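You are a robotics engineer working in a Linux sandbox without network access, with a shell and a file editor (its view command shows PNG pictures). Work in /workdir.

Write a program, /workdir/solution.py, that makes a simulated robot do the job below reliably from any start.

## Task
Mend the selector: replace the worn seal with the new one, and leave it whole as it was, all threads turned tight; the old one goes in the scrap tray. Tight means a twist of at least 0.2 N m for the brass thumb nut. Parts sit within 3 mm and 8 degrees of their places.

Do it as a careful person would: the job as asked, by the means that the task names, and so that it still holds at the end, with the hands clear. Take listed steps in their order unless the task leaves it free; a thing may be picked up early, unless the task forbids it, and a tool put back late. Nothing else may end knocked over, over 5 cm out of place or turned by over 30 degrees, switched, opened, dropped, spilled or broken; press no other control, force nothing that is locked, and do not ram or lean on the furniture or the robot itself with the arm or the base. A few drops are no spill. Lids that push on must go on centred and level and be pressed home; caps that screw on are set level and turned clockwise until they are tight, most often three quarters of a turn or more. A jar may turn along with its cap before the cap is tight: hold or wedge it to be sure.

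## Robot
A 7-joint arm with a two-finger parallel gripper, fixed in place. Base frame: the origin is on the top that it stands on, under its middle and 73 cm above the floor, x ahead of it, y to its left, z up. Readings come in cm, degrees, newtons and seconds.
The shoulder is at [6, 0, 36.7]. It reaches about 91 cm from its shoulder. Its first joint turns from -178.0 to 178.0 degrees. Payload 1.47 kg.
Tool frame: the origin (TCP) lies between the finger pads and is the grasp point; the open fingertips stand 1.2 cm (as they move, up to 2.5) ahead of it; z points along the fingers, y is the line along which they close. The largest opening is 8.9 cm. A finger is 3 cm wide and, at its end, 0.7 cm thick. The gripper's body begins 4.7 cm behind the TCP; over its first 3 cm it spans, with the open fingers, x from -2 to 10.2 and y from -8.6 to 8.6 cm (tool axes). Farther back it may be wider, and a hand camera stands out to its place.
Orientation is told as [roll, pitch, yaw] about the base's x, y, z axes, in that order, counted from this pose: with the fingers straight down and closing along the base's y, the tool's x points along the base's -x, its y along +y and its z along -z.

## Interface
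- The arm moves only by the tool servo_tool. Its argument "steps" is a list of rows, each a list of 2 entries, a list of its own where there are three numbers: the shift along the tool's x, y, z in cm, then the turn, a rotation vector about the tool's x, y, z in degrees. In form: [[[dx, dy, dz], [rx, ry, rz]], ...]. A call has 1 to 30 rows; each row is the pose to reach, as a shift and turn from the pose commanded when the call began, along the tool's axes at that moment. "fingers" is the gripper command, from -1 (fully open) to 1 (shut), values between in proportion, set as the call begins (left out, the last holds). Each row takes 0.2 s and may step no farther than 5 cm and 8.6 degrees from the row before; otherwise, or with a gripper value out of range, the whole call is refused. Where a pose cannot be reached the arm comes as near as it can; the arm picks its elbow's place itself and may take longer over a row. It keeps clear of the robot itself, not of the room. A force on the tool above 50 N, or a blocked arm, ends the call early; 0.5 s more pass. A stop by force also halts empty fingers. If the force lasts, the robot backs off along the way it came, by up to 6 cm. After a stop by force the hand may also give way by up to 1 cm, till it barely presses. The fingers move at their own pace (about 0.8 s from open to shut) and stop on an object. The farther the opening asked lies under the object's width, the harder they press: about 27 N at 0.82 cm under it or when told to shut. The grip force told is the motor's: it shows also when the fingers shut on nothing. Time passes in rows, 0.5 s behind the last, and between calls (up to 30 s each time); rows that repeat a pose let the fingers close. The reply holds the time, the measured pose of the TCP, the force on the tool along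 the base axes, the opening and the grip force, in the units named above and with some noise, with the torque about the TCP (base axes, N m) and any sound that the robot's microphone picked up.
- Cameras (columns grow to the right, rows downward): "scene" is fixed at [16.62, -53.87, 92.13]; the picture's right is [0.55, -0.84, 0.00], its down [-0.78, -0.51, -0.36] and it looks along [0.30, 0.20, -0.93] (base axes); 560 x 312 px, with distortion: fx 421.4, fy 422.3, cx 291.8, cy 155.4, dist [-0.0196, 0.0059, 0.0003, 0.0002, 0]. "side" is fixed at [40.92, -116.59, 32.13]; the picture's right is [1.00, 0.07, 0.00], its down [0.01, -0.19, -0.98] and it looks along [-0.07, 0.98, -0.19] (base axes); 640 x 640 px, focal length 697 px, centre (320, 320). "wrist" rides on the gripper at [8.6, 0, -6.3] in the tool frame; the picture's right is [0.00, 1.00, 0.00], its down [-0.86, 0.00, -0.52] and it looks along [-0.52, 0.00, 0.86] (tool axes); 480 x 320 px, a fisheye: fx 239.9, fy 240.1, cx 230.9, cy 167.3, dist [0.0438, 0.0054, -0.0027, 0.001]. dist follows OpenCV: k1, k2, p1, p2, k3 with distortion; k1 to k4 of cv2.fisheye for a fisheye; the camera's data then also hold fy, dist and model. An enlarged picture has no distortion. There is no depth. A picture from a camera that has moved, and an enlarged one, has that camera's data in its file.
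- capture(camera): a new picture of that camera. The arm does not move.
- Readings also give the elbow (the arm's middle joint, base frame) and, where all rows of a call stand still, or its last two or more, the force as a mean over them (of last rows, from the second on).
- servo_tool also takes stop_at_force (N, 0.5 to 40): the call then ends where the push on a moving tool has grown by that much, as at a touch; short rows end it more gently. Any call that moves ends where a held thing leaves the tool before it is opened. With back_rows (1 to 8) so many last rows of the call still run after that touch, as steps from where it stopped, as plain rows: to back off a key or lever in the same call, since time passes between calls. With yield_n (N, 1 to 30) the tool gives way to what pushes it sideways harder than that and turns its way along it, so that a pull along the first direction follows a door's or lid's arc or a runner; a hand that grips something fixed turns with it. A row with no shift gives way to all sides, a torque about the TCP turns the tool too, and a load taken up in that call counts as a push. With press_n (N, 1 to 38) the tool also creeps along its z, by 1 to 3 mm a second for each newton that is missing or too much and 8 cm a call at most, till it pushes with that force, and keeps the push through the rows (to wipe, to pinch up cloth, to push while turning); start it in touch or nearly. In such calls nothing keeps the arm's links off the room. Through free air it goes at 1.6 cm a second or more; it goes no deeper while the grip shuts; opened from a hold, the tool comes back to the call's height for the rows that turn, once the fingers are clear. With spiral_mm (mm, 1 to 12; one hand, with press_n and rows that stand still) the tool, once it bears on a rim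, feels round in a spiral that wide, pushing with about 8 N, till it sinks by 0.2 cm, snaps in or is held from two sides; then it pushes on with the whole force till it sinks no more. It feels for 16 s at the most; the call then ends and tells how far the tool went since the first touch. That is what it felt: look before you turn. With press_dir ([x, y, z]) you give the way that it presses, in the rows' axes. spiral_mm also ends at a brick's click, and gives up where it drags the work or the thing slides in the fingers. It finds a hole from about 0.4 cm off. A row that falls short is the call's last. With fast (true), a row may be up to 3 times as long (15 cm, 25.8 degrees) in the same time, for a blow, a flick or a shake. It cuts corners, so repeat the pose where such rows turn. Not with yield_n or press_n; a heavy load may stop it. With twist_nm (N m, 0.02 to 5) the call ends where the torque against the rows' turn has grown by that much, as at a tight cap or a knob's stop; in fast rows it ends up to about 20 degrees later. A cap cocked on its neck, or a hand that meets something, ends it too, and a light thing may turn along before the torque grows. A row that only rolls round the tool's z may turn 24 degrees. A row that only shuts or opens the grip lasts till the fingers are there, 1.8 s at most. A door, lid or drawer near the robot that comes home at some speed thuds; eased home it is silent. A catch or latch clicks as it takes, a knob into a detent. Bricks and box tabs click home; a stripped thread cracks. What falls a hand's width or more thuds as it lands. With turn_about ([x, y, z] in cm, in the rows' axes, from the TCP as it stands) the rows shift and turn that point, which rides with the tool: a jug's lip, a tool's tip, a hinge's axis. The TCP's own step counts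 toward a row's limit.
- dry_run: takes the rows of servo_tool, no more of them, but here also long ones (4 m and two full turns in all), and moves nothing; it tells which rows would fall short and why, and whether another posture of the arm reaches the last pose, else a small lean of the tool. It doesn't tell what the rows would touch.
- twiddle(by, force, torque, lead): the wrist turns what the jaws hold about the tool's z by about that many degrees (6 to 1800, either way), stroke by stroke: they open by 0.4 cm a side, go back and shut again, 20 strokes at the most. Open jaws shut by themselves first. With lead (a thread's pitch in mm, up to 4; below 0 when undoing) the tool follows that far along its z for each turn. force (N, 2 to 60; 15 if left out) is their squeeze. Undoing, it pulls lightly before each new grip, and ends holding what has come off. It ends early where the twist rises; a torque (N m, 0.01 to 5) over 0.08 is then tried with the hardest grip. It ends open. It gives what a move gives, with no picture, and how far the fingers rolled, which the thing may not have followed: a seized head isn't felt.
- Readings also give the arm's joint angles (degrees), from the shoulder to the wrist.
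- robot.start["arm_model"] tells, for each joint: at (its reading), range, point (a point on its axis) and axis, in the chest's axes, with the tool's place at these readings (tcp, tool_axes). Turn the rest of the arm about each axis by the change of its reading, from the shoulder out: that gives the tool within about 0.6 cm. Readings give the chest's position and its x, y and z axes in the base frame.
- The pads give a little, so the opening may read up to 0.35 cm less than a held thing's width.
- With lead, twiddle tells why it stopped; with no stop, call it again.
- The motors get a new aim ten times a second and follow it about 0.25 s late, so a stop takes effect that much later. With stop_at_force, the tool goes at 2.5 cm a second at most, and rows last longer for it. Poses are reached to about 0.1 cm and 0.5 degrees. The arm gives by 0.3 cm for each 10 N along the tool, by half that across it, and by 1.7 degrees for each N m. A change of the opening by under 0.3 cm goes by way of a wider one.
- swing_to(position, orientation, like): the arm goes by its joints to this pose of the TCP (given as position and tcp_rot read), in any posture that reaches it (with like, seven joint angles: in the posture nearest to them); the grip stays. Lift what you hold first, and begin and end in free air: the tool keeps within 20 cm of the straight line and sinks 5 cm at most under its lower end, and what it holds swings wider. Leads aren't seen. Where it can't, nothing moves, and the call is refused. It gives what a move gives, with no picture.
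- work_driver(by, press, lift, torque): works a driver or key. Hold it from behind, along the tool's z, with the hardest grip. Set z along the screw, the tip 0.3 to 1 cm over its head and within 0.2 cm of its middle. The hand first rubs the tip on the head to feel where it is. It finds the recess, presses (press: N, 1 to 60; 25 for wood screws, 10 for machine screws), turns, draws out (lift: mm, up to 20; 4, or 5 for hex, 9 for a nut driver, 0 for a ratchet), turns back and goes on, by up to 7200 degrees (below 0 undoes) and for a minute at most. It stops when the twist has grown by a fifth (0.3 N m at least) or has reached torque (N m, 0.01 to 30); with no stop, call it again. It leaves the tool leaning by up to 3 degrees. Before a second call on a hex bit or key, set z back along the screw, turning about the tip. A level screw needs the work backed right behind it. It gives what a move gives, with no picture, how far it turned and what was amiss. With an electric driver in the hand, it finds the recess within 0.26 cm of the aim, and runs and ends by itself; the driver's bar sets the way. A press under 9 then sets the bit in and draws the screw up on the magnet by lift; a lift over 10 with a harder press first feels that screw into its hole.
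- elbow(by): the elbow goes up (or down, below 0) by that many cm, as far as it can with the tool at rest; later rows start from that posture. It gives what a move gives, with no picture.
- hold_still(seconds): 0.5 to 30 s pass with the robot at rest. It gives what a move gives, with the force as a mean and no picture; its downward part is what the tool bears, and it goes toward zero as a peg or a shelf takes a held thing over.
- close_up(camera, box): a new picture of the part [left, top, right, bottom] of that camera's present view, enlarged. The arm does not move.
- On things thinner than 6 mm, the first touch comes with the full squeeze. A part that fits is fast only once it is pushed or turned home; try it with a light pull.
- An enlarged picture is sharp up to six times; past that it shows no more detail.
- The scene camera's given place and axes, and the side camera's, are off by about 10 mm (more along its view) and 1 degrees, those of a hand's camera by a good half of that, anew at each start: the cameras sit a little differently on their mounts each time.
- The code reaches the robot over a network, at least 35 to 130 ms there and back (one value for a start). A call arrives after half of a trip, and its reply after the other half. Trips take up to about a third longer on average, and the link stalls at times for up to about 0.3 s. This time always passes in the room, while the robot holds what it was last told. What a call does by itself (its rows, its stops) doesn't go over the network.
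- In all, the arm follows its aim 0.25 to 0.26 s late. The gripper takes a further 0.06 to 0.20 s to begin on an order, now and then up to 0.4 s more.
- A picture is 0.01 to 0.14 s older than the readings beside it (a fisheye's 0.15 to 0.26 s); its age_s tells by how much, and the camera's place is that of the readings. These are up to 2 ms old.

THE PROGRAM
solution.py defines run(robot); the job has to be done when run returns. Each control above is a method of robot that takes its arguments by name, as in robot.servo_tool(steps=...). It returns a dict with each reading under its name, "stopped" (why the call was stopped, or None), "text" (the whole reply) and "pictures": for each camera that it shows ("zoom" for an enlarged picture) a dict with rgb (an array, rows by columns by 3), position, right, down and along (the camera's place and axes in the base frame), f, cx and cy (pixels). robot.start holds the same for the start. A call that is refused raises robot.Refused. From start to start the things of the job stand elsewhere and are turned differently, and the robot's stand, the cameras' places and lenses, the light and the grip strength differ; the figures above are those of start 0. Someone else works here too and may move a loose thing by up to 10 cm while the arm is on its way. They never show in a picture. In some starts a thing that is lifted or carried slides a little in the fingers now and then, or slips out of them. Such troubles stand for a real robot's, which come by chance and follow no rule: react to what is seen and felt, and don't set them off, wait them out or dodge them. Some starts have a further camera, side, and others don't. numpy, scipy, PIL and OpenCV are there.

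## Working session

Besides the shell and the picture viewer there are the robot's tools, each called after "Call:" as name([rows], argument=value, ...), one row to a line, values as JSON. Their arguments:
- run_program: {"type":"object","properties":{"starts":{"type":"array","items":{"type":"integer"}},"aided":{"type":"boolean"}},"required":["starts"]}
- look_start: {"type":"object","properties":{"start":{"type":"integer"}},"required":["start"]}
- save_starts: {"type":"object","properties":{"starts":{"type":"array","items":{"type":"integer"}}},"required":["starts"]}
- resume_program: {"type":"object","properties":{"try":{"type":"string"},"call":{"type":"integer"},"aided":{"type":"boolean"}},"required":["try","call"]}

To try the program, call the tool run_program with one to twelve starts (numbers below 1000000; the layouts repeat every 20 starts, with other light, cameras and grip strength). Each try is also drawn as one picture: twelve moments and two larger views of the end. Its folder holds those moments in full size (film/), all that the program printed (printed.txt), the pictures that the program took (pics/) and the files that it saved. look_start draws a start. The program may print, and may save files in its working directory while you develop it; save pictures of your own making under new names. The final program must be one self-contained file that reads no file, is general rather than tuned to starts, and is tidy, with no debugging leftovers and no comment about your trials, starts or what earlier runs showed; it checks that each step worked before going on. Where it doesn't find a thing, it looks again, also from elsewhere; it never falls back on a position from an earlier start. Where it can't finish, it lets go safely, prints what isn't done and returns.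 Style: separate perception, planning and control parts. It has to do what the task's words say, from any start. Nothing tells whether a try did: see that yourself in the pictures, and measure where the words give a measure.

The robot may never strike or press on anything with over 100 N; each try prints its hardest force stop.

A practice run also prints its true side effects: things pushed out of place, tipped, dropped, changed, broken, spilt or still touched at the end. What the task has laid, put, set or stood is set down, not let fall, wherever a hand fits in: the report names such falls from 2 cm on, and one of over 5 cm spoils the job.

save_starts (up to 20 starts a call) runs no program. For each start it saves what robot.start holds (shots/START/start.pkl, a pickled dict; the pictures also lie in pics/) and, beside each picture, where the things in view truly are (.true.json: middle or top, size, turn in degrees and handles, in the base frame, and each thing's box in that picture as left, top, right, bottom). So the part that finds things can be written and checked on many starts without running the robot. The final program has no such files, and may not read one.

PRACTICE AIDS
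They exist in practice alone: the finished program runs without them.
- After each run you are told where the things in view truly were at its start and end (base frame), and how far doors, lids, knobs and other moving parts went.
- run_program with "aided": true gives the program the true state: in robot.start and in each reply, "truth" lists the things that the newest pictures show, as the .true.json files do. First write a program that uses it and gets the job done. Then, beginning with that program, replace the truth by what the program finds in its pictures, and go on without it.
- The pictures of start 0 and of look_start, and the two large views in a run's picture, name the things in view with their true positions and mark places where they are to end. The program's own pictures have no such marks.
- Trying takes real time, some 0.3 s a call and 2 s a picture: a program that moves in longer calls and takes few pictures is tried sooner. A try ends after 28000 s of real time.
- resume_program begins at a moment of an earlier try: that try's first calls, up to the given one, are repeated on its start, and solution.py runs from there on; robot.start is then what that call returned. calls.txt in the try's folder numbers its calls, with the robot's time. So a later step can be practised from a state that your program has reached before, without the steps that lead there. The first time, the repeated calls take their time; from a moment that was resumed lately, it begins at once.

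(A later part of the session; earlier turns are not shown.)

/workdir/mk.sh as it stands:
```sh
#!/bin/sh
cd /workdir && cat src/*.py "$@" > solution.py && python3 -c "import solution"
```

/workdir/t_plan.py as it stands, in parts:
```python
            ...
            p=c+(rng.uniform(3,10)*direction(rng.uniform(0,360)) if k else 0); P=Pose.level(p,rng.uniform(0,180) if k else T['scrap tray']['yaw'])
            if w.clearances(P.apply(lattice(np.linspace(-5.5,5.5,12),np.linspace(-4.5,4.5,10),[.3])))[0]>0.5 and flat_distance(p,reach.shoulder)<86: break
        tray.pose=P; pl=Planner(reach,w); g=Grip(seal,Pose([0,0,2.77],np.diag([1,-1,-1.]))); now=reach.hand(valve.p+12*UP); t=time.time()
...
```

```bash
cd /workdir; cat src/e_hand.py src/f_plan.py
```

```text
# ============================================================================
# Planning
# ============================================================================

FULL_OPENING, HALF_FINGER = 8.9, 1.5
CAMERA_PLACE = (8.6, 0.0, -6.3)
TIP_CLEARANCE = 0.25
JAW_PLAY, RELEASE_PLAY = 1.3, 0.8    # how much wider than a part the fingers open to take and to leave it
MAX_SPIN = 150.0


def hand_axes(yaw, lean=(0, 0, 0)):
    """Tool axes for fingers down and turned by yaw, then leant by a rotation vector."""
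    return turn(lean) @ turn(yaw * UP) @ np.diag([-1.0, 1.0, -1.0])


def yaw_and_lean(hand):
    lean = turn_between(-UP, hand.axis)
    return heading(-turn(-lean) @ hand.R[:, 0]), lean


def fingertip(opening):
    """How far the fingertips stand ahead of the TCP."""
    return float(np.interp(opening, [0, 1.2, 2.5, 3.2, 4, 5, 6, 7.5, 8.9],
                           [2.44, 2.56, 2.54, 2.52, 2.44, 2.30, 2.13, 1.75, 1.24]))


def hand_points(opening):
    """Points on the outside of the fingers, the gripper, its camera and the wrist, in the tool frame."""
    tip, across = fingertip(opening), np.linspace(-HALF_FINGER, HALF_FINGER, 5)

    def sides(*outward):
        return [side * (opening / 2 + y) for y in outward for side in (-1, 1)]

    swing = np.degrees(np.arccos((opening / 2 - 0.9) / 5.5)) - 50
    link = np.linspace((0, 3.9, 4.8), (0, 5.5, 1.6), 5) @ turn([-swing, 0, 0]) + (1.0, 3.5, -9.1)
    return np.vstack([
        *(link * (x, y, 1) for x in (-1, 1) for y in (-1, 1)),
        lattice(across, sides(0, 0.9), tip - np.arange(5)),
        lattice((-0.8, 0, 0.8), sides(1.6), tip - np.arange(1, 5)),
        lattice((-1, 1), sides(2.3), [tip - 5]),
        lattice((-2, 0, 2), range(-4, 5, 2), [-4.7]),
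        lattice((-3.7, 3.7), range(-5, 6, 2), [-7.5]),
        lattice((4, 5.5, 7, 8.5, 10, 11.5), np.linspace(-3, 3, 5), [-5.5]),
        lattice((-6, -4.8), np.linspace(-3, 3, 5), [-7.5, -11.5]),
        ring(6.0, [-12, -18, -24], 12)])


class Reach:
    """What the arm can reach, from the lengths in its model and the poses that it fell short of."""
    FOLDED = 21.0           # the wrist comes no nearer to the first joint's axis

    def __init__(self, start):
        model = start["arm_model"]
        points, tcp = np.array(model["point"], float), np.array(model["tcp"], float)
        tool_z = np.array(model["axis"][6], float)
        self.shoulder = np.array(start["chest position"]) + points[1] @ np.array(start["chest axes"])
        self.length = np.linalg.norm(points[3] - points[1]) + np.linalg.norm(points[5] - points[3])
        self.wrist_behind = abs(np.dot(tcp - points[5], tool_z))
        self.wrist_aside = np.linalg.norm(np.cross(tcp - points[5], tool_z))
        self.missed = []

    def bearing(self, point):
        return heading(point - self.shoulder)

    def spin(self, hand):
        """The hand's turn away from the middle of the last joint's range."""
        return wrap(yaw_and_lean(hand)[0] - self.bearing(hand.p) - 180)

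    def hand(self, point, spin=0.0, outward=0.0):
        """The hand at a point, with this spin, its fingers leant away from the robot."""
        bearing = self.bearing(np.asarray(point, float))
        return Pose(point, hand_axes(bearing + 180 + spin, outward * direction(bearing - 90)))

    def slack(self, hand):
        """How much farther the arm could stretch with the hand there."""
        flange = hand.p - self.wrist_behind * hand.axis - self.shoulder
        along = np.dot(flange, hand.axis)
        across = np.linalg.norm(flange - along * hand.axis) - self.wrist_aside
        return self.length - np.hypot(along, across)

    def elbow_room(self, hand):
        """How much farther the arm could fold with the hand there."""
        return flat_distance(hand.p - self.wrist_behind * hand.axis, self.shoulder) - self.FOLDED

    def allows(self, hand):
        spin = self.spin(hand)
        missed = any(np.linalg.norm(hand.p - pose.p) < 4 and abs(spin - self.spin(pose)) < 25
                     for pose in self.missed)
        return self.slack(hand) > 0.8 and self.elbow_room(hand) > 0 and abs(spin) <= MAX_SPIN and not missed

    def between(self, start, goal, last_joint=0.0):
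        """The way from start to goal as a function on 0..1, and the angle that it turns by."""
        (yaw, lean), (_, goal_lean) = yaw_and_lean(start), yaw_and_lean(goal)
        spin = wrap(self.spin(start) + last_joint) - last_joint
        swing = self.spin(goal) - spin + wrap(self.bearing(goal.p) - self.bearing(start.p))

        def pose(t):
            return Pose(start.p + t * (goal.p - start.p),
                        hand_axes(yaw + t * swing, lean + t * (goal_lean - lean)))
        return pose, abs(swing) + np.linalg.norm(goal_lean - lean)


def box_distance(points, pose, size):
    """Signed distances of points from a box that stands on the origin of pose."""
    half = np.array(size) / 2
    beyond = np.abs(pose.local(points) - half[2] * UP) - half
    return np.linalg.norm(np.maximum(beyond, 0), axis=-1) + np.minimum(beyond.max(axis=-1), 0)


class World:
    """The valve, the loose things and a map of the table; whatever else is there counts as tall."""
    CELL, EXTENT = 0.5, 50.0
    UNKNOWN_SLOPE, UNKNOWN_HEIGHT = 2.5, 28.0
    ROBOT_STAND = (34.0, 34.0, 12.0)

    def __init__(self, valve, things):
        self.valve, self.things = valve, things
        self.studs = [valve.apply([x, 0, 0]) for x in (-STUD_X, STUD_X)]
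        steps = np.arange(-self.EXTENT, self.EXTENT + self.CELL / 2, self.CELL)
        self.cells = valve.apply(lattice(steps, steps, [0])).reshape(len(steps), len(steps), 3)
        self.seen_bare, self.explained = np.zeros((2, len(steps), len(steps)), bool)
        self.bare_map = self.room_map = None

    def map_table(self, views):
        """Adds the bare table in these pictures, and what the known things cover, to the map."""
        for view in views:
            self.seen_bare |= view.sample(table_mask(view, self.valve), self.cells, 0) > 0
        self.explained |= np.min([box_distance(self.cells, *box) for box in self.boxes()], axis=0) < 1.0
        unknown = ndimage.binary_opening(~(self.seen_bare | self.explained), disc(6 / self.CELL), border_value=1)
        depth = ndimage.distance_transform_edt
        self.bare_map = depth(ndimage.binary_closing(self.seen_bare)) * self.CELL
        self.room_map = (depth(~unknown) - depth(unknown)) * self.CELL

    def _look_up(self, grid, points):
        cells = np.rint((self.valve.local(points)[..., :2] + self.EXTENT) / self.CELL).astype(int)
        cells = np.clip(cells, 0, len(grid) - 1)
        return grid[cells[..., 0], cells[..., 1]]

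    def bare(self, points):
        """How far the table was seen bare round the points."""
        return self._look_up(self.bare_map, points)

    def room(self, points):
        """How far the points are, in plan, from the table's edge and from unknown things."""
        return self._look_up(self.room_map, points)

    def boxes(self, without=None):
        """Poses and sizes of boxes that hold the known things."""
        boxes = [(Pose(), self.ROBOT_STAND), (self.valve, BODY_SIZE), (self.valve, FOOT_SIZE),
                 (self.valve, (ROTOR_WIDTH, ROTOR_WIDTH, ROTOR_TOP))]
        boxes += [(Pose(stud, self.valve.R), (POST_WIDTH, POST_WIDTH, STUD_TOP)) for stud in self.studs]
        for thing in self.things:
            if thing is not without and thing.pose is not None:
                boxes += [(thing.pose @ Pose(place), size) for place, size in thing.boxes]
        return boxes

    def ground(self, point, without=None):
        """Height of the highest broad surface under a point."""
        tops = [pose.p[2] + size[2] for pose, size in self.boxes(without)
                if min(size[:2]) > 2.5 and box_distance(pose.at_height(point[2]).local(point), Pose(), size) < 0.01]
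        return max([top for top in tops if top < point[2]], default=0.0)

    def clearances(self, points, without=None):
        """The least distance of the points from the known things, and from the unknown ones."""
        known = min(box_distance(points, *box).min() for box in self.boxes(without))
        z = points[..., 2]
        unknown = np.maximum(self.room(points) + z / self.UNKNOWN_SLOPE, z - self.UNKNOWN_HEIGHT).min()
        return known, unknown


@dataclass
class Grip:
    """A held part, its pose in the tool frame, and the pose that a picture of it then gave."""
    part: Part
    pose: Pose
    shown: Pose = None

    @property
    def slant(self):
        """The angle between the part's axis and the fingers."""
        return 180 - self.pose.tilt

    @property
    def overlap(self):
        """How much of the part's waist lies between the fingers."""
        width, _, top = self.part.waist
        return fingertip(width) - self.pose.apply(top * UP)[2]

    @property
    def points(self):
        return self.pose.apply(self.part.points)

    def hand_for(self, pose):
        return pose @ self.pose.inverse()


class Planner:
    """Chooses poses of the hand that the arm reaches and that keep clear of everything."""
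    CRUISE = 3.8

    def __init__(self, reach, world):
        self.reach, self.world = reach, world

    def _best(self, options, opening, part, what):
        """Of (cost, poses of the hand) the poses with the least cost and the most room."""
        body = hand_points(opening)
        best, least = None, np.inf
        for cost, hands in sorted(options, key=lambda option: option[0]):
            if cost >= least:
                break
            if not all(self.reach.allows(hand) and self.reach.allows(hand.shifted(6 * UP)) for hand in hands):
                continue
            points = np.array([hand.apply(body) for hand in hands])
            if points[:, body[:, 2] < -2, 2].min() < 1.2:
                continue
            known, unknown = self.world.clearances(points, part)
            cramp = max(7 - min(map(self.reach.elbow_room, hands)), 0)
            cost += 4 * max(1.0 - known, 0) + 1.5 * max(1.5 - unknown, 0) + 0.6 * cramp
            if known > 0.1 and unknown > -2 and cost < least:
                best, least = hands, cost
        if best is None:
            raise Trouble(f"there is no room to {what}")
        return best

    def _effort(self, hand, now):
        """A small cost for turning the wrist, and for ending near its limits."""
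        spin = self.reach.spin(hand)
        return abs(spin - self.reach.spin(now)) / 900 + abs(spin) / 600

    def lookouts(self, point, spin, opening, part):
        """Two poses, with about this spin, from which the camera sees a point from above and aslant."""
        options = []
        for trial, outward, distance in product(range(-135, 136, 15), (0, 20, 35), (9, 12, 16, 22)):
            hand = self.reach.hand(point, trial, outward)
            hands = [hand @ Pose([x, 0, -distance]) for x in (-7, 1)]
            sight_lines = np.array([np.linspace(point, hand.apply(CAMERA_PLACE), 12)[2:] for hand in hands])
            hidden = max(1.8 - self.world.clearances(sight_lines, part)[0], 0)
            options.append((abs(trial - spin) / 60 + outward / 15 + distance / 6 + 3 * hidden, hands))
        return self._best(options, opening, part, f"look at the {part.name}")

    def grasp(self, part, now):
        """The hand round the part's waist, as nearly along the part's axis as there is room for."""
        width, low, high = part.waist
        middle = part.pose.apply((low + high) / 2 * UP)
        floor = part.pose.apply(part.points)[:, 2].min()
        if part.ledge:
            floor = part.pose.apply(part.ledge * UP)[2]
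        room = middle[2] - floor - TIP_CLEARANCE
        if 12 < part.pose.tilt < 168:
            yaws = heading(part.pose.axis) + np.array([0, 180])
        else:
            yaws = self.reach.bearing(middle) + np.arange(0, 360, 10)
        leans = {0, 10, 20, 30, 40, 50, min(round(part.pose.tilt), 55)}
        options = []
        for yaw, lean, side in product(yaws, leans, (-1, 1)):
            sin, cos = np.sin(np.radians(lean)), np.cos(np.radians(lean))
            depth, aside = min(room, 1.0), 0.0
            if lean and not part.ledge:
                # One corner of a leaning finger comes lowest: hold the part near that corner.
                depth = min(0.55, room / (sin + cos))
                aside = max(HALF_FINGER - (room - depth * cos) / sin, 0.0)
            axes = hand_axes(yaw) @ turn([0, side * lean, 0])
            hand = Pose(middle, axes) @ Pose([side * aside, 0, depth - fingertip(width)])
            slant = np.linalg.norm(turn_between(-hand.axis, part.pose.axis))
            options.append((slant / 8 + self._effort(hand, now), [hand]))
        return self._best(options, width + JAW_PLAY, part, f"grasp the {part.name}")[0]

    def _resting(self, grip, place, axes):
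        """The hand with these axes whose part is over a place, and part or fingers just touch down."""
        hand = Pose(place, axes)
        hand = hand.shifted(place - (hand @ grip.pose).apply(grip.part.size[2] / 2 * UP))
        tips = lattice((-HALF_FINGER, HALF_FINGER), [0], [fingertip(grip.part.waist[0])])
        return hand.shifted((place[2] - hand.apply(np.vstack([grip.points, tips]))[:, 2].min()) * UP)

    def _stances(self, grip, step):
        """Costs and axes of the hand that stand the part upright, on its edge, or else anyhow."""
        for yaw in np.arange(0, 360, step) + self.world.valve.yaw:
            axes = hand_axes(yaw)
            righting = turn_between(axes @ grip.pose.axis, UP)
            for tilt in (0, 15, 25, 90, 100, 108):
                if tilt == 0 or grip.slant > tilt + 10:
                    yield tilt / 8, turn(righting - tilt * unit(righting)) @ axes
            yield 25, axes

    def parking(self, grip, now):
        """The hand that sets the held part down on bare table nearby, well away from the rest."""
        world, part = self.world, grip.part
        places = world.valve.apply(lattice(range(-28, 15, 2), range(-20, 21, 2), [0]))
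        places = places[(world.bare(places) > 2.5) & (world.room(places) > 5)]
        options = []
        for cost, axes in self._stances(grip, 30):
            hand = self._resting(grip, np.zeros(3), axes)
            feet = places[:, None] + hand.apply(grip.points) * [1, 1, 0]
            apart = np.min([box_distance(feet, pose.at_height(0), size).min(axis=1)
                            for pose, size in world.boxes(part)], axis=0)
            bare, room = world.bare(feet).min(axis=1), world.room(feet).min(axis=1)
            costs = cost + 0.8 * np.maximum(4.5 - apart, 0) + 0.25 * np.maximum(12 - room, 0)
            for index in np.flatnonzero((apart > 1.5) & (bare > 0.5)):
                there = hand.shifted(places[index])
                strain = max(6 - self.reach.slack(there), 10 - self.reach.elbow_room(there), 0)
                way = flat_distance(there.p, now.p) / 12 + self._effort(there, now)
                options.append((costs[index] + way + 0.3 * strain, [there]))
        return self._best(options, part.waist[0] + RELEASE_PLAY, part, f"set the {part.name} down")[0]

    def scrapping(self, grip, tray, now):
        """The hand that holds the part just over the tray's floor, leaning out no more than it must."""
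        options = []
        for place in tray.pose.apply(lattice((-2, -1, 0, 1, 2), (-1, 0, 1), [TRAY_FLOOR])):
            for spin, outward in product(range(-135, 136, 15), range(0, 51, 10)):
                hand = self.reach.hand(place, spin, outward)
                sideways = abs(hand.R[2, 1])
                if sideways < 0.2:
                    hand = self._resting(grip, place, hand.R)
                    cost = outward / 15 + 5 * sideways + flat_distance(place, tray.pose.p) / 3
                    cost += self._effort(hand, now)
                    options += [(cost + 10 * gap, [hand.shifted(gap * UP)]) for gap in (0.5, 1.2)]
        return self._best(options, grip.part.waist[0] + RELEASE_PLAY, grip.part, "reach into the tray")[0]

    def seating(self, grip, seats, now):
        """The hand that holds the part in the handiest of these equivalent poses."""
        hands = [hand for hand in map(grip.hand_for, seats) if self.reach.allows(hand)]
        return min(hands, key=lambda hand: self._effort(hand, now), default=None)

    def route(self, start, goal, opening, grip):
        """Waypoints up from start, across as low as is safe, and down to goal."""
        body = hand_points(opening) if grip is None else np.vstack([hand_points(opening), grip.points])
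        for height in np.arange(min(start.p[2], goal.p[2]), 40, 1.0):
            up, over = (pose.at_height(max(pose.p[2], height)) for pose in (start, goal))
            way, angle = self.reach.between(up, over)
            count = int(flat_distance(up.p, over.p) + angle / 6) + 2
            points = np.vstack([way(t).apply(body) for t in np.linspace(0, 1, count)])
            known, unknown = self.world.clearances(points, grip and grip.part)
            if points[:, 2].min() > self.CRUISE and known > 1.0 and unknown > 0.5:
                break
        return [up, over, goal]
```

```bash
cd /workdir; cat src/g_control.py
```

```text
# ============================================================================
# Control
# ============================================================================

class Arm:
    """Moves the hand in the base frame and notices when a held part is gone."""

    def __init__(self, robot, reach):
        self.robot, self.reach = robot, reach
        self.reply = robot.start
        self.aim, self.fixes = self.hand, 1
        self.grip = None
        self.at_rest = True

    @property
    def hand(self):
        rotation = Rotation.from_euler("xyz", self.reply["tcp_rot"], degrees=True)
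        return Pose(self.reply["position"], rotation.as_matrix() @ hand_axes(0))

    @property
    def opening(self):
        return self.reply["finger_gap"]

    @property
    def squeezing(self):
        return self.reply["gripper_force"] > 5

    @property
    def force(self):
        return np.array(self.reply.get("mean force", self.reply["wrist_force"]), float)

    def _check_grip(self):
        if self.grip and self.opening < self.grip.part.waist[0] - 0.6:
            raise Trouble(f"the {self._part_with().name} slipped out of the fingers")

    def _part_with(self):
        grip, self.grip = self.grip, None
        grip.part.pose = self.hand @ grip.pose
        return grip.part

    def _servo(self, rows, **options):
        """Runs rows; tells whether all of them were reached."""
        self.reply = self.robot.servo_tool(steps=np.asarray(rows, float).tolist(), **options)
        self.at_rest = False
        goal = self.aim @ Pose(rows[-1][0], turn(rows[-1][1]))
        whole = not self.reply["stopped"] and "out of reach" not in self.reply["text"]
        if whole and "press_n" not in options:
            self.aim = goal
        elif "stop_at_force" in options and "on the row's line" in self.reply["text"]:
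            way = unit(goal.p - self.aim.p)
            self.aim = self.aim.shifted(way * np.dot(self.hand.p - self.aim.p, way))
        else:
            self.aim, self.fixes = self.hand, 1
        self._check_grip()
        return whole

    def follow(self, poses, **options):
        """Goes through poses that are a row apart; tells whether it got to the last."""
        poses = list(poses)
        while poses:
            rows = []
            while poses and len(rows) < 30 and (not rows or np.linalg.norm(rows[-1][1]) < 165):
                step = self.aim.inverse() @ poses.pop(0)
                rows.append([step.p, turn_vector(step.R)])
            if not self._servo(rows, **options):
                return False
        return True

    def _line(self, start, goal, step, eased=False):
        way, angle = self.reach.between(start, goal, self.reply["joint angles"][6] if start is self.aim else 0)
        rows = max(np.linalg.norm(goal.p - start.p) / step, angle / 8)
        speeds = np.ones(int(rows) + 1)
        if eased and rows > 0.3:
            speeds = np.convolve(speeds, np.ones(3))
        return [way(t) for t in np.cumsum(speeds) / speeds.sum()]

    def move(self, *waypoints):
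        """Goes through free air, gently if it carries something."""
        legs = zip([self.aim, *waypoints], waypoints)
        step = 1.6 if self.grip else 3.0
        if not self.follow(pose for start, goal in legs for pose in self._line(start, goal, step, eased=True)):
            self.reach.missed.append(waypoints[-1])
            raise Trouble(f"a move fell short ({self.reply['stopped'] or 'out of reach'})")

    def _note(self, reply):
        """Takes the reply of a call that moves the arm in its own way."""
        self.reply = reply
        self.aim, self.fixes, self.at_rest = self.hand, 1, False
        self._check_grip()

    def raise_elbow(self):
        """Brings the elbow up again if it has drifted aside."""
        aside = direction(self.reach.bearing(self.aim.p) + 90)
        if abs(np.dot(self.reply["elbow"] - self.reach.shoulder, aside)) > 13:
            self._note(self.robot.elbow(by=30))

    def settle(self, seconds=1.0):
        """Comes to rest in free air."""
        self.reply = self.robot.hold_still(seconds=seconds)
        self.at_rest = True
        # Rows count from the commanded pose, which is not told: it is taken as the mean of the readings.
        error = self.aim.inverse() @ self.hand
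        self.fixes = min(self.fixes + 1, 8)
        self.aim = self.aim @ Pose(error.p / self.fixes, turn(turn_vector(error.R) / self.fixes))
        self._check_grip()

    def feel(self, goal, force=3.0, step=0.15):
        """Goes straight toward goal till it meets this force; tells whether it did."""
        return not self.follow(self._line(self.aim, goal, step), stop_at_force=force)

    def wait(self, rows=3, **options):
        return self._servo(np.zeros((rows, 2, 3)), **options)

    def open(self, opening=FULL_OPENING):
        if self.grip:
            self._part_with()
        if abs(self.opening - opening) > 0.3:
            self.wait(1, fingers=float(np.clip(1 - 2 * opening / FULL_OPENING, -1, 1)))

    def shut_on(self, part):
        """Shuts the fingers; tells whether they stopped at the part's width."""
        self.wait(1, fingers=1.0)
        return -0.45 < self.opening - part.waist[0] < 0.25

    def screw(self, angle, pitch=THREAD_PITCH, step=23.0, **options):
        """Rolls clockwise by angle along a thread; tells whether it got all the way."""
        count = int(abs(angle) / step) + 1
        rows = [[[0, 0, pitch * a / 360], [0, 0, a]] for a in np.linspace(0, angle, count + 1)[1:]]
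        return self._servo(rows, **options)

    def tug(self):
        """Pulls lightly upward; tells whether what the fingers hold is fast. If not, it stays lifted."""
        home = self.aim
        for lift in (0.2, 0.4):
            self.follow([home.shifted(lift * UP)] * 4)
            if self.force[2] < -2.8:
                self.follow([home])
                return True
        return False

    def twist(self, torque):
        """Turns a nut that is nearly home, and so hardly sinks; tells whether the torque was reached."""
        self._note(self.robot.twiddle(by=90, force=60, torque=torque, lead=0.1))
        return "rose to the torque" in (self.reply["stopped"] or "")


class Eyes:
    """Takes pictures; the wrist camera's come with corrected pose and colours."""

    def __init__(self, robot, arm):
        self.robot, self.arm = robot, arm
        self.finder = View(robot.start["pictures"]["wrist"])
        self.mount, self.tint = arm.hand.inverse() @ self.finder.camera, 1.0

    def corrected(self, picture, hand=None):
        return WristView(picture, hand or self.arm.hand, self.mount, self.tint)

    def fixed(self):
        """Pictures of the cameras that stand in the room."""
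        for camera in self.robot.start["pictures"]:
            if camera != "wrist":
                yield View(self.robot.capture(camera=camera)["pictures"][camera])

    def wide(self):
        if not self.arm.at_rest:
            self.arm.settle()
        return self.corrected(self.robot.capture(camera="wrist")["pictures"]["wrist"])

    def close(self, point, radius):
        """An enlarged wrist picture of what lies within radius of a point."""
        if not self.arm.at_rest:
            self.arm.settle()
        finder = self.finder
        finder.camera = self.arm.hand @ self.mount
        half = np.clip(radius * finder.scale_at(point), 40, 155)
        middle = np.clip(finder.project(point), half, finder.size - half)
        box = [int(edge) for edge in (*(middle - half), *(middle + half))]
        return self.corrected(self.robot.close_up(camera="wrist", box=box)["pictures"]["zoom"])
```

```bash
cd /workdir; sed -n 1,300p src/h_job.py
```

```text
# ============================================================================
# The job
# ============================================================================

class Scout:
    """Takes the camera to where it can see, and keeps the poses of the things up to date."""
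    OVERVIEW_HEIGHT = 32.0
    CALIBRATION_POSES = ((100, 0, 15), (50, 7, 13), (0, 2, 20), (-20, -1, 13), (-60, 7, 13), (-120, 0, 15),
                         (-90, 4, 18), (20, 5, 15), (75, 3, 17))    # spin, way back from the ports, height

    def __init__(self, arm, eyes, reach):
        self.arm, self.eyes, self.reach = arm, eyes, reach
        self.world = self.planner = None

    def travel(self, goal):
        self.arm.raise_elbow()
        self.arm.move(*self.planner.route(self.arm.aim, goal, self.arm.opening, self.arm.grip))

    def overviews(self, point):
        """Wide pictures all round from high over a point."""
        arm = self.arm
        arm.move(arm.aim.at_height(max(arm.aim.p[2], self.OVERVIEW_HEIGHT)))
        arm.raise_elbow()
        for spin in np.copysign(120, self.reach.spin(arm.aim)) * np.array([1, 0, -1]):
            arm.move(self.reach.hand(point, spin).at_height(self.OVERVIEW_HEIGHT))
            yield self.eyes.wide()

    def _valve_hints(self):
        for view in self.eyes.fixed():
            yield from sight_valves(view)
        side = np.copysign(1, self.arm.aim.p[1])
        for bearing in side * np.array([80, 40, 0, -40, -80]):
            for view in list(self.overviews(50 * direction(bearing))):
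                yield from sight_valves(view)

    def _calibrate(self, stator, valve):
        """Measures the wrist camera's mount and the seated stator; tells whether that worked."""
        guess, sightings = valve.at_height(PLATE_SEAT), []
        for spin, back, height in self.CALIBRATION_POSES:
            self.arm.raise_elbow()
            self.arm.move(self.reach.hand(valve.p + height * UP, spin) @ Pose([-back, 0, 0]))
            seen = stator.sight(self.eyes.close(guess.apply(STATOR_HEIGHT * UP), 4.5), guess.apply(UP))
            sightings += [seen] if seen else []
            if len(sightings) >= 6:
                mount, pose = calibrate(sightings, self.eyes.mount, guess)
                if sum(misfit([seen], pose) < 0.04 for seen in sightings) >= 5:
                    self.eyes.mount, stator.pose = mount, pose
                    return True
        return False

    def survey(self, stator, tray, others):
        """Finds the valve, calibrates the camera on it and maps the table."""
        self.arm.open()
        for hint in self._valve_hints():
            if not self.reach.allows(self.reach.hand(hint.p + 20 * UP)):
                continue
            views = list(self.overviews(hint.p - 2 * unit(hint.p)))
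            valves = [valve for view in views for valve in sight_valves(view) if flat_distance(valve.p, hint.p) < 12]
            if not valves:
                continue
            valve = Pose.level(np.median([valve.p for valve in valves], axis=0), valves[0].yaw)
            self.eyes.tint = self.eyes.tint * table_tint(views, valve)
            if self._calibrate(stator, valve):
                break
        else:
            raise Trouble("the valve was not found")
        views = [self.eyes.corrected(view.picture, view.hand) for view in views]
        trays = (tray.locate_in(view, place) for view in views for place in tray.glimpses(view, 0))
        tray.pose = next(filter(None, trays), None)
        self.world = World(stator.pose.at_height(0), [stator, tray, *others])
        self.world.map_table(views)
        self.planner = Planner(self.reach, self.world)

    def _places(self, part, view):
        """Places on the table or the valve where a wide picture may show the part, nearest first."""
        world, places = self.world, []
        for z in (0.0, BODY_SIZE[2], NUT_SEAT):
            places += [place for place in part.glimpses(view, z)
                       if world.room(place) > -0.6 * part.size[1] and abs(world.ground(place, part) - z) < 1.6]
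        last = world.valve.p if part.pose is None else part.pose.p
        places = [place for place in places if not self._taken(part, place)]
        return sorted(places, key=lambda place: flat_distance(place, last) + 4 * max(place[2] - last[2], 0))

    def _taken(self, part, place):
        return any(type(other) is type(part) and other is not part and flat_distance(other.middle, place) < 1.5
                   for other in self.world.things)

    def _examine(self, part, point, spin):
        """Looks closely at a point from two sides; tells whether the part was measured there."""
        try:
            lookouts = self.planner.lookouts(point, spin, FULL_OPENING, part)
        except Trouble:
            return False
        sightings = []
        for hand in lookouts:
            self.travel(hand)
            self.arm.open()
            seen = part.sight(self.eyes.close(point, max(4.5, 0.42 * part.size[0])), point)
            if seen is None:
                return False
            sightings.append(seen)
            point = seen.view.on_level(seen.pixels.mean(axis=0), point[2])
        pose = part.locate(sightings, lambda place: self.world.ground(place, part))
        if pose is None or self._taken(part, pose.apply(part.size[2] / 2 * UP)):
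            return False
        part.pose = pose
        return True

    def _wide_views(self):
        """Ever wider looks: from here, from over the valve, from the room, from round the valve."""
        yield self.eyes.wide()
        for offset in ((0, 0, 0), None, (-18, -8, 0), (-18, 14, 0), (0, -14, 0)):
            point = self.world.valve.apply(offset or (-18, -8, 0))
            if self.reach.allows(self.reach.hand(point).at_height(self.OVERVIEW_HEIGHT)):
                self.travel(self.reach.hand(point).at_height(self.OVERVIEW_HEIGHT))
                yield from list(self.overviews(point) if offset else self.eyes.fixed())

    def find(self, part):
        """Measures the part where it was last seen, or else searches for it."""
        spin = float(np.clip(self.reach.spin(self.arm.aim), -45, 30))
        if part.pose is not None and self._examine(part, part.middle, spin):
            return
        visited = []
        for view in self._wide_views():
            for place in self._places(part, view)[:4]:
                visits = sum(flat_distance(place, earlier) < 2.5 for earlier in visited)
                visited.append(place)
                if visits < 3 and self._examine(part, place, (-75, 45, -15)[visits]):
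                    return
        raise Lost(f"the {part.name} was not found")

    def find_tray(self, tray):
        for view in self._wide_views():
            for place in self._places(tray, view)[:2]:
                self.travel(self.planner.lookouts(place + 5 * UP, 0, self.arm.opening, tray)[0])
                pose = tray.locate_in(self.eyes.close(place, 10), place)
                if pose is not None:
                    tray.pose = pose
                    self.world.map_table([self.eyes.wide()])
                    return
        raise Lost(f"the {tray.name} was not found")

    def glance_round(self, busy):
        """Takes rough note of where the other things on the table lie now."""
        self.travel(self.reach.hand(self.world.valve.p).at_height(20))
        views = list(self.overviews(self.world.valve.apply([-2, 0, 0])))
        for thing in self.world.things:
            if thing is not busy and thing.pose is not None and thing.pose.p[2] < 0.25:
                places = [place for view in views for place in self._places(thing, view) if place[2] < 3]
                shift = min((place - thing.middle for place in places), key=np.linalg.norm, default=0 * UP)
                if 1.0 < np.linalg.norm(shift) < 12:
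                    thing.pose = thing.pose.shifted(shift)

    def confirm(self, part):
        """Looks at the part from where the hand is; tells whether it still lies as it was seen."""
        seen = part.sight(self.eyes.close(part.middle, 3.0), part.middle)
        if seen is None:
            return False
        across_sight = np.linalg.svd([part.middle - seen.view.camera.p])[2][1:]
        pose = fit([seen], part.pose, across_sight, UP)
        if np.linalg.norm(pose.p - part.pose.p) > 0.35 or misfit([seen], pose) > 1.5 * part.tolerance:
            return False
        part.pose = pose
        return True

    def check_grip(self):
        """Looks at the held part and takes note if it has slid; tells whether it was seen."""
        self.arm.settle()
        grip, hand = self.arm.grip, self.arm.hand
        part = grip.part
        part.pose = hand @ (grip.shown or grip.pose)
        seen = part.sight(self.eyes.close(part.middle, 3.0), part.middle)
        if seen is None:
            return False
        freedoms = [(UP, ()), (FREE, hand.R[:, 1])]      # an outline hardly shows depth: first try a sag
        if isinstance(seen, Marks):
            freedoms = [(FREE, [hand.R[:, 1], part.pose.axis])]
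        poses = (fit([seen], part.pose, *freedom) for freedom in freedoms)
        pose = next((pose for pose in poses if misfit([seen], pose) < part.tolerance), None)
        if pose is None:
            return False
        shown = hand.inverse() @ pose
        if grip.shown is None:
            grip.shown = shown
        elif np.mean(np.abs(seen.errors(part.pose) - seen.errors(pose))) > seen.NOISE:
            grip.pose, grip.shown = shown @ grip.shown.inverse() @ grip.pose, shown
        return True


class Handler:
    """Picks parts up, sets them down and turns the nuts."""
    STROKE = 290.0
    HOVER = 1.2

    def __init__(self, arm, scout):
        self.arm, self.scout = arm, scout
        self.reach, self.planner = scout.reach, scout.planner

    def rise(self, by):
        self.arm.move(self.arm.aim.shifted(by * UP))

    def _descend(self, hand):
        """Lowers the open fingers to a grasp, by feel for the last stretch."""
        self.arm.move(hand.shifted(1.7 * UP))
        if self.arm.feel(hand, force=4.0, step=0.25):
            if self.arm.hand.p[2] > hand.p[2] + 0.3:
                self.reach.missed.append(hand)
                raise Blocked("the hand met something")
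            self.rise(0.15)

    def _take_hold(self, part):
        """Notes how the part sits between the shut fingers, which centre it."""
        self.scout.confirm(part)
        pose = self.arm.hand.inverse() @ part.pose
        self.arm.grip = Grip(part, pose.shifted([0, -pose.apply(part.size[2] / 2 * UP)[1], 0]))
        self.scout.check_grip()

    def pick(self, part):
        arm = self.arm
        if arm.grip:
            return
        hand, middle = self.planner.grasp(part, arm.aim), part.middle
        arm.open(part.waist[0] + JAW_PLAY)
        self.scout.travel(hand.shifted(3.5 * UP))
        if not self.scout.confirm(part):
            raise Trouble(f"the {part.name} is not where it was seen")
        self._descend(hand.shifted(part.middle - middle))
        if not arm.shut_on(part):
            raise Trouble(f"the fingers missed the {part.name}")
        self._take_hold(part)
        if arm.feel(arm.aim.shifted(2.4 * UP), force=15.0, step=0.3):
            arm.open(part.waist[0] + JAW_PLAY)
            raise Trouble(f"the {part.name} does not come up")

    def _bring(self, hand_for, hover):
        """Carries the held part over its goal; hand_for() is the hand there, for the grip as it is."""
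        self.scout.travel(hand_for().shifted(hover * UP))
        for _ in range(3):
            before = self.arm.grip.pose
            self.scout.check_grip()
            if self.arm.grip.pose is before:
                break
            self.scout.travel(hand_for().shifted(hover * UP))
        return self.arm.aim.shifted(-hover * UP)

    def _touch_down(self, hand, force=3.0):
        """Lowers the held part till it touches; tells how far over the goal that was."""
        if not self.arm.feel(hand.shifted(-0.9 * UP), force):
            raise Trouble(f"nothing was felt under the {self.arm.grip.part.name}")
        return self.arm.hand.p[2] - hand.p[2]

    def let_go(self):
        self.arm.open(self.arm.grip.part.waist[0] + RELEASE_PLAY)
        self.rise(3.5)

    def park(self):
        arm = self.arm
        hand = self._bring(lambda: self.planner.parking(arm.grip, arm.aim), self.HOVER)
        if self._touch_down(hand) > 0.65:
            self.reach.missed.append(hand)
            raise Blocked(f"something lies where the {arm.grip.part.name} was to go")
        self.let_go()

    def lay_in(self, tray):
        arm, scout = self.arm, self.scout
        for _ in range(3):
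            hand = self._bring(lambda: self.planner.scrapping(arm.grip, tray, arm.aim), 7.0)
            pose = tray.locate_in(scout.eyes.wide(), tray.middle)
            if pose is not None and flat_distance(pose.p, tray.pose.p) < 0.6:
                break
            scout.find_tray(tray)
        else:
            raise Trouble("the tray does not stay where it was seen")
        arm.move(hand.shifted(3.2 * UP))
        if self._touch_down(hand.shifted(-0.7 * UP)) > 1.0:
            self.reach.missed.append(hand)
            raise Trouble("the hand met the tray's rim")
        self.let_go()

    def _press_home(self, hand, play):
        """Lowers the held part into its seat, feeling round for it if it lands on a rim."""
        if self._touch_down(hand, force=7.0) > play:
            self.arm.wait(press_n=6, spiral_mm=3)
            if self.arm.hand.p[2] > hand.p[2] + play:
                raise BadGrip(f"the {self.arm.grip.part.name} did not go into its seat")

    def seat(self, seats, hover):
        """Puts the held part into one of these equivalent poses."""
        def hand_for():
            hand = self.planner.seating(self.arm.grip, seats, self.arm.aim)
            if hand is None or self.arm.grip.slant > 6 or self.arm.grip.overlap < 0.3:
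                raise BadGrip(f"the {self.arm.grip.part.name} is not held straight")
            return hand

        self._press_home(self._bring(hand_for, hover), 0.3)
        self.let_go()

    def _over_nut(self, nut, stud, spin):
        """Brings the open fingers round a nut that is on its stud, clear of the plate; gives that pose."""
        height = max(nut.pose.p[2], NUT_SEAT) + 0.35 + fingertip(2 * NUT_RADIUS)
```

```bash
cd /workdir; sed -n 301,600p src/h_job.py
```

```text
        hand = self.reach.hand(stud, spin).at_height(height)
        self.arm.open(2 * NUT_RADIUS + JAW_PLAY)
        self.scout.travel(hand.shifted(3.5 * UP))
        self.arm.settle()
        self._descend(hand)
        return hand

    def _regrip(self, nut, stud, roll):
        """Opens, rolls back for the next stroke and shuts again."""
        arm = self.arm
        arm.open(2 * NUT_RADIUS + 1.0)
        arm.screw(roll, pitch=0)
        arm.settle(0.5)
        arm.move(self.reach.hand(stud, self.reach.spin(arm.aim)).at_height(arm.aim.p[2]))
        self._grip_nut(nut)

    def _grip_nut(self, nut):
        if not self.arm.shut_on(nut):
            raise Trouble(f"the fingers missed the {nut.name}")

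    def _lift_off(self, nut):
        if self.arm.feel(self.arm.aim.shifted(1.0 * UP), force=6.0):
            self.arm.open(2 * NUT_RADIUS + 1.0)
            raise Trouble(f"the {nut.name} hangs on its thread")

    def unscrew(self, nut, stud):
        arm = self.arm
        self._over_nut(nut, stud, -self.STROKE / 2)
        self._grip_nut(nut)
        height = arm.aim.p[2]
        for _ in range(12):
            if not arm.screw(-self.STROKE):
                raise Trouble(f"the {nut.name} does not turn")
            if not arm.tug():
                break
            self._regrip(nut, stud, self.STROKE)
        else:
            raise Trouble(f"the {nut.name} does not come off")
        self._lift_off(nut)
        nut.pose = Pose(stud).at_height(nut.pose.p[2] + arm.aim.p[2] - height)
        self._take_hold(nut)

    def start_nut(self, nut, stud):
        """Sets the held nut on its stud and turns it with a light push till the thread has taken."""
        arm = self.arm

        def hand_for():
            grip = arm.grip
            if grip.slant > 4 or abs(grip.pose.p[0]) > 0.3 or grip.overlap < 0.4:
                raise BadGrip(f"the {nut.name} is not held straight")
            hand = self.reach.hand(stud, self.STROKE / 2).at_height(NUT_SEAT + THREAD_LENGTH)
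            return hand @ Pose(-grip.pose.p)

        for _ in range(3):
            self._press_home(self._bring(hand_for, 1.6), 0.28)
            for _ in range(2):
                pivot = arm.hand.local(stud + STUD_TOP * UP)
                arm.screw(self.STROKE / 2, pitch=0, step=8, press_n=3, turn_about=pivot.tolist())
            if arm.tug():
                return
            self._lift_off(nut)
        raise BadGrip(f"the thread of the {nut.name} did not take")

    def run_down(self, nut, stud, slack):
        """Turns the started nut clockwise till it meets resistance, then back by slack."""
        arm = self.arm
        for _ in range(12):
            self._regrip(nut, stud, -self.STROKE)
            if not arm.screw(self.STROKE, twist_nm=0.1):
                break
        if slack:
            self._regrip(nut, stud, self.reach.spin(arm.aim))
            arm.screw(-slack)
        arm.open(2 * NUT_RADIUS + JAW_PLAY)
        self.rise(3.5)

    def tighten(self, nut, stud):
        """Turns the nut till the fingers slip on it; tells whether it then bore a proof torque."""
        arm = self.arm
        hand = self._over_nut(nut, stud, self.STROKE / 2)
        for torque in PROOF_TORQUES:
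            for _ in range(2):
                self._grip_nut(nut)
                arm.screw(self.STROKE, pitch=0)
                arm.open(2 * NUT_RADIUS + JAW_PLAY)
                arm.screw(self.reach.spin(arm.aim) - self.STROKE / 2, pitch=0)
            tight = arm.twist(torque)
            if tight:
                break
            arm.move(hand)
        self.rise(3.5)
        return tight


class Job:
    """The steps of the repair in their order; each is repeated till it is seen to be done."""
    TRIES = 10

    def __init__(self, robot):
        reach = Reach(robot.start)
        self.refused = robot.Refused
        self.arm = Arm(robot, reach)
        self.scout = Scout(self.arm, Eyes(robot, self.arm), reach)
        self.world = self.handler = None
        self.nuts = [Nut("near nut"), Nut("far nut")]
        self.stator, self.tray = Stator("stator head"), Tray("scrap tray")
        self.worn, self.new = WornSeal("worn seal"), NewSeal("new seal")

    def steps(self):
        return [("find the valve, the new seal and the tray", self.look_round),
                ("take the near nut off", lambda: self.take_off_nut(0)),
                ("take the far nut off", lambda: self.take_off_nut(1)),
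                ("lift the stator head off", self.take_off_stator),
                ("put the worn seal in the scrap tray", self.scrap_worn_seal),
                ("fit the new seal", self.fit_new_seal),
                ("put the stator head back", self.fit_stator),
                ("screw the near nut on", lambda: self.fit_nut(0, slack=PLATE_ROCK)),
                ("screw the far nut on", lambda: self.fit_nut(1, slack=0)),
                ("tighten the far nut", lambda: self.tighten_nut(1)),
                ("tighten the near nut", lambda: self.tighten_nut(0)),
                ("see that the far nut is still tight", lambda: self.tighten_nut(1)),
                ("see that the near nut is still tight", lambda: self.tighten_nut(0)),
                ("see that the worn seal is still in the tray", self.check_tray)]

    def look_round(self):
        self.scout.survey(self.stator, self.tray, [*self.nuts, self.worn, self.new])
        self.world, self.handler = self.scout.world, Handler(self.arm, self.scout)
        self.worn.pose = self.world.valve.at_height(ROTOR_TOP)
        for nut, stud in zip(self.nuts, self.world.studs):
            nut.pose = Pose(stud).at_height(NUT_SEAT)
        self.scout.find(self.new)
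        self.scout.find_tray(self.tray)

    def persist(self, part, attempt):
        """Repeats an attempt on a part till it tells that its step is done."""
        trouble = None
        for _ in range(self.TRIES):
            try:
                if trouble:
                    self.recover(trouble, part)
                trouble = None
                if attempt():
                    return
            except Lost:
                raise
            except (Trouble, self.refused) as error:
                print(f"Trouble: {error}.")
                trouble = error
        raise Trouble(f"{self.TRIES} tries with the {part.name} failed")

    def recover(self, trouble, part):
        self.back_off()
        if isinstance(trouble, Blocked):
            self.scout.glance_round(part)
        if isinstance(trouble, BadGrip) and self.arm.grip:
            self.handler.park()

    def back_off(self):
        """Raises the hand a little, having let go of what it grips but does not carry."""
        if self.arm.squeezing and not self.arm.grip:
            self.arm.open(max(self.arm.opening + JAW_PLAY, 4.0))
        self.arm.feel(self.arm.aim.shifted(3.5 * UP), force=20.0, step=0.5)

    def achieve(self, part, done, act):
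        """Acts on a part till it is seen to lie as wanted."""
        def attempt():
            if not self.arm.grip:
                self.scout.find(part)
                if done():
                    return True
            act()
            return False

        self.persist(part, attempt)

    @staticmethod
    def stands_aside(part):
        return part.pose.p[2] < 0.25 and part.pose.tilt < 5

    @staticmethod
    def on_stud(nut, stud):
        return flat_distance(nut.pose.p, stud) < 0.3 and NUT_SEAT - 0.3 < nut.pose.p[2] < STUD_TOP

    def seated(self, part, height):
        error = self.world.valve.at_height(height).inverse() @ part.pose
        return np.linalg.norm(error.p) < 0.22 and error.tilt < 3 and abs(wrap(error.yaw, 180)) < 6

    def take_nut(self, nut, stud):
        if not self.arm.grip and self.on_stud(nut, stud):
            self.handler.unscrew(nut, stud)
        self.handler.pick(nut)

    def take_off_nut(self, index):
        nut, stud = self.nuts[index], self.world.studs[index]

        def act():
            self.take_nut(nut, stud)
            self.handler.park()

        self.achieve(nut, lambda: self.stands_aside(nut), act)

    def take_off_stator(self):
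        def act():
            self.handler.pick(self.stator)
            self.handler.park()

        self.achieve(self.stator, lambda: self.stands_aside(self.stator), act)

    def scrap_worn_seal(self):
        def act():
            self.handler.pick(self.worn)
            self.handler.lay_in(self.tray)

        self.achieve(self.worn, lambda: self.tray.holds(self.worn), act)

    def check_tray(self):
        self.scout.find_tray(self.tray)
        self.scrap_worn_seal()

    def fit_new_seal(self):
        seat = self.world.valve.at_height(ROTOR_TOP)

        def act():
            self.handler.pick(self.new)
            self.handler.seat([seat, seat @ Pose.level(0 * UP, 180)], KEY_TOP - ROTOR_TOP + 1.0)

        self.achieve(self.new, lambda: self.seated(self.new, ROTOR_TOP), act)

    def fit_stator(self):
        def act():
            self.handler.pick(self.stator)
            self.handler.seat([self.world.valve.at_height(PLATE_SEAT)], STUD_TOP - PLATE_SEAT + 1.0)

        self.achieve(self.stator, lambda: self.seated(self.stator, PLATE_SEAT), act)

    def fit_nut(self, index, slack):
        nut, stud = self.nuts[index], self.world.studs[index]

        def act():
            self.take_nut(nut, stud)
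            self.handler.start_nut(nut, stud)
            self.handler.run_down(nut, stud, slack)

        self.achieve(nut, lambda: self.on_stud(nut, stud) and nut.pose.p[2] < NUT_SEAT + 0.2, act)

    def tighten_nut(self, index):
        nut, stud = self.nuts[index], self.world.studs[index]
        self.persist(nut, lambda: self.handler.tighten(nut, stud))

    def withdraw(self):
        """Sets down what is still held and takes the hand clear."""
        try:
            if self.arm.grip:
                self.handler.park()
        except Trouble:
            if self.arm.grip:
                self.arm.feel(self.arm.aim.at_height(2.0))
        self.arm.open(self.arm.opening + JAW_PLAY)
        self.arm.feel(self.arm.aim.at_height(max(self.arm.aim.p[2], 20.0)), force=10.0, step=0.5)


def run(robot):
    job = Job(robot)
    steps = job.steps()
    try:
        while steps:
            steps[0][1]()
            steps.pop(0)
    except (Trouble, robot.Refused) as trouble:
        print(f"Stopped: {trouble}. Not done: {'; '.join(name for name, _ in steps)}.")
    job.withdraw()
```

```bash
cd /workdir; sed -i 's/            if w.clearances(P.apply/            if k==0 or w.clearances(P.apply/' t_plan.py; timeout 500 python3 -u t_plan.py
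```

```text
1 r82 l30 g0.5 0s | r82 l30 g0.5 0s | r83 l30 g0.5 0s | r80 l30 g0.5 0s | r85 l40 g0.5 0s nograsp | r84 l40 g0.5 0s nograsp
5 r81 l20 g0.5 0s | r76 l20 g0.5 0s | r82 l30 g0.5 0s | r74 l10 g0.5 0s | r85 l40 g0.5 0s | r73 l10 g0.5 0s
7 r82 l30 g0.5 0s | r77 l20 g0.5 0s | r80 l30 g0.5 0s | r75 l10 g0.5 0s | r77 l20 g0.5 0s | r85 l40 g0.5 0s nograsp
11 r79 l20 g0.5 0s | r78 l20 g0.5 0s | r84 l40 g0.5 0s nograsp | r84 l40 g0.5 0s nograsp | r83 l40 g0.5 0s | r80 l20 g0.5 0s
3 r77 l20 g0.5 0s | r78 l20 g0.5 0s | r82 l30 g0.5 0s | r78 l20 g0.5 0s | r70 l0 g0.5 0s | r74 l10 g0.5 0s
12 r55 l0 g0.5 0s | r59 l0 g0.5 0s | r57 l0 g0.5 0s | r63 l0 g0.5 0s | r62 l0 g0.5 0s | r58 l0 g0.5 0s
18 r55 l0 g0.5 0s | r64 l0 g0.5 0s | r52 l0 g0.5 0s | r52 l0 g0.5 0s | r61 l0 g0.5 0s | r62 l0 g0.5 0s
8 r61 l0 g0.5 0s | r64 l0 g0.5 0s | r58 l0 g0.5 0s | r59 l0 g0.5 0s | r54 l0 g0.5 0s | r59 l0 g0.5 0s
16 r68 l0 g0.5 0s | r74 l10 g0.5 0s | r62 l0 g0.5 0s | r77 l20 g0.5 0s | r78 l20 g0.5 0s | r72 l10 g0.5 0s
```

```bash
cd /workdir; ./mk.sh dbg_log.py; cat dbg_log.py; cat depth.py; cat lg.sh ll.sh
```

```text
# ---- development logging ----
import pickle,time,traceback
np.set_printoptions(precision=3,suppress=True,linewidth=200)
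_H={}
class _Spy:
    def __init__(s,r): s.r=r; s.start=r.start; s.Refused=r.Refused; s.n=0; s.t=0; s.f=open('log.txt','w')
    def log(s,*a): print('%3d %6.1f'%(s.n,s.t),*a,file=s.f,flush=True)
    def __getattr__(s,name):
        def call(**k):
            s.n+=1; r=getattr(s.r,name)(**k); s.t=r.get('time',s.t)
            for p in r.get('pictures',{}).values(): _H[tuple(p['position'])]=(_J.arm.hand.p,_J.arm.hand.R)
            kk={a:b for a,b in k.items() if a!='steps'}
            if name not in('capture','close_up'):
                s.log('   .',name[:5],len(k.get('steps',[])),np.round(k['steps'][-1],2).ravel().tolist() if 'steps' in k else '',kk,'p',r['position'],'F',r['wrist_force'],'M',r['moment'],'gap',r['finger_gap'],r['gripper_force'],'j7',r['joint angles'][6],r['stopped'] or '', [l for l in r['text'].split('\n') if 'sound' in l.lower() or 'reach' in l or 'heard' in l] or '','J',np.round(r['joint angles'][:4]).astype(int).tolist(),'E',round(r['elbow'][2]))
            return r
        return call
def _show(x):
    if isinstance(x,Pose):
        q=_J.scout.world.valve.inverse()@x if _J.scout.world else x
        return 'P(%s yaw %.1f tilt %.1f)'%(q.p,q.yaw,q.tilt)
    if isinstance(x,Part): return x.name+':'+_show(x.pose)
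    if isinstance(x,(list,tuple)): return '['+' '.join(_show(y) for y in x)+']'
    if isinstance(x,(Marks,Silhouette,View,Grip)) or callable(x): return type(x).__name__
    if isinstance(x,float): return '%.3f'%x
    return str(x)
def _trace(cls,*names,extra=None):
    for name in names:
        def mk(f,name):
            def g(self,*a,**k):
                t=time.process_time()
                try: r=f(self,*a,**k)
                except Exception as e: _S.log(name,'RAISED',repr(e)); raise
                _S.log(name,_show(a),'->',_show(r),extra(self,a,r) if extra else '','cpu %.1f'%(time.process_time()-t)); return r
            return g
        setattr(cls,name,mk(getattr(cls,name),name))
def _gp(p): return 'None' if p is None else '%s sl %.1f yaw %.1f'%(p.p,180-p.tilt,p.yaw)
_trace(Scout,'_examine','find_tray','confirm','glance_round')
_trace(Scout,'_calibrate',extra=lambda s,a,r:(s.eyes.mount.p,turn_vector(s.eyes.mount.R),s.eyes.tint))
_trace(Scout,'check_grip',extra=lambda s,a,r:'pose '+_gp(s.arm.grip.pose)+' shown '+_gp(s.arm.grip.shown))
_trace(Part,'locate',extra=lambda s,a,r:r and round(misfit(a[0],r),3))
_trace(Tray,'locate_in')
_trace(Handler,'pick','park','_touch_down','unscrew','start_nut','run_down','tighten','seat','lay_in')
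_trace(Planner,'grasp','parking','scrapping',extra=lambda s,a,r:'spin %.0f'%s.reach.spin(r))
_cal=calibrate
def calibrate(S,m,g):
    r=_cal(S,m,g); _S.log('calibrate',np.array([misfit([x],r[1]) for x in S])); return r
_fit=fit
def fit(S,g,sh,tu=()):
    r=_fit(S,g,sh,tu)
    import sys
    if sys._getframe(1).f_code.co_name in('confirm','check_grip'): _S.log('  fit d',_J.arm.hand.R.T@(r.p-g.p),'rot',_J.arm.hand.R.T@turn_vector(r.R@g.R.T),'mis %.3f chg %.3f'%(misfit(S,r),np.mean(np.abs(S[0].errors(g)-S[0].errors(r)))))
    return r
_init=Job.__init__
def _i(s,r):
    global _J
    _J=s; _init(s,r)
Job.__init__=_i
def _side():
    if 'side' in _S.start['pictures']:
        v=View(_S.start['pictures']['side'])
        for i,s in enumerate(_J.world.studs):
            c=v.project(s+8*UP); cv2.imwrite('nut%d_%d.png'%(i,_S.n),_S.close_up(camera='side',box=[int(c[0]-45),int(c[1]-45),int(c[0]+45),int(c[1]+45)])['pictures']['zoom']['rgb'][...,::-1])
def _after(name):
    f=getattr(Job,name)
    def g(s,*a,**k):
        f(s,*a,**k)
        try: _side()
        except Exception as e: _S.log('side',e)
    setattr(Job,name,g)
_after('look_round'); _after('check_tray')
_run=run
def run(robot):
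    global _S
    _S=_Spy(robot)
    try: _run(_S)
    except Exception: _S.log(traceback.format_exc()); print(traceback.format_exc()[-600:])
    pickle.dump(_H,open('hands.pkl','wb')); e=_J.scout.eyes; v=_J.scout.world and _J.scout.world.valve
    pickle.dump(((e.mount.p,e.mount.R),e.tint,v and (v.p,v.R)),open('state.pkl','wb'))
import sys,glob,numpy as np,cv2,json,re
from scipy import ndimage
def brass(im):
    h,s,v=cv2.split(cv2.cvtColor(cv2.GaussianBlur(im,(0,0),1.5).astype(np.float32),cv2.COLOR_BGR2HSV))
    m=(h>27)&(h<60)&(s>0.62); l,n=ndimage.label(ndimage.binary_opening(m,iterations=3))
    c=[(np.hypot(*(np.array(ndimage.center_of_mass(l==k))-320)),k) for k in range(1,n+1) if (l==k).sum()>2500]
    return ndimage.find_objects((l==min(c)[1]).astype(int))[0]
for run in sys.argv[1:]:
    out=[]
    for i in (0,1):
        try:
            fs=sorted(glob.glob(f'runs/{run}/nut{i}_*.png'),key=lambda f:int(f.split('_')[-1][:-4])); a,b=[cv2.imread(f) for f in fs]
            ys,xs=brass(a); w=xs.stop-xs.start; sc=w/2.5
            g=lambda im:cv2.GaussianBlur(im.astype(np.float32).mean(2),(0,0),1.2)
            x0,x1,y0,y1=xs.start+int(.27*w),xs.start+int(.73*w),ys.start+int(.04*w),ys.start+int(.33*w)
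            W=np.array([[1,0,x0],[0,1,y0]],np.float32); cc,W=cv2.findTransformECC(g(a)[y0:y1,x0:x1],g(b),W,cv2.MOTION_TRANSLATION,(3,200,1e-7))
            out.append('%d (%.2f, %d px/cm)'%((W[1,2]-y0)/sc/.96*3600,cc,sc))
        except Exception as e: out.append('?')
    L=open(f'runs/{run}/log.txt').read()
    tw=re.findall(r"twidd.*'torque': ([\d.]+).*j7 [-\d.]+ (.{0,5})",L); F=re.findall(r"'fingers': 1.0.*gap [\d.]+ ([\d.]+)",L)
    print(run,'depth',out,'grip',F[0] if F else '',' '.join(t+('*' if 'the' in s else '') for t,s in tw))
#!/bin/sh
# lg.sh run pattern
grep -v '    \. ' /workdir/runs/$1/log.txt | grep -E "$2" | sed -E 's/ +/ /g; s/\[ /[/g; s/ cpu 0\.[0-9]//; s/ function//; s/Silhouette/Sil/g; s/ tilt 0.0//g' | cut -c1-${3:-170}
#!/bin/sh
# ll.sh run from to
awk -v a=$2 -v b=$3 '$1>=a && $1<=b' /workdir/runs/$1/log.txt | sed -E 's/-?0\.0([],])/0\1/g; s/, /,/g; s/ +/ /g; s/\[ /[/g; s/ cpu 0\.[0-9]//; s/ function//; s/Silhouette/Sil/g; s/ tilt 0.0//g; s/; the commanded pose is now the measured one//; s/ \{\}//; s/stopped in //' | cut -c1-${4:-200}
```

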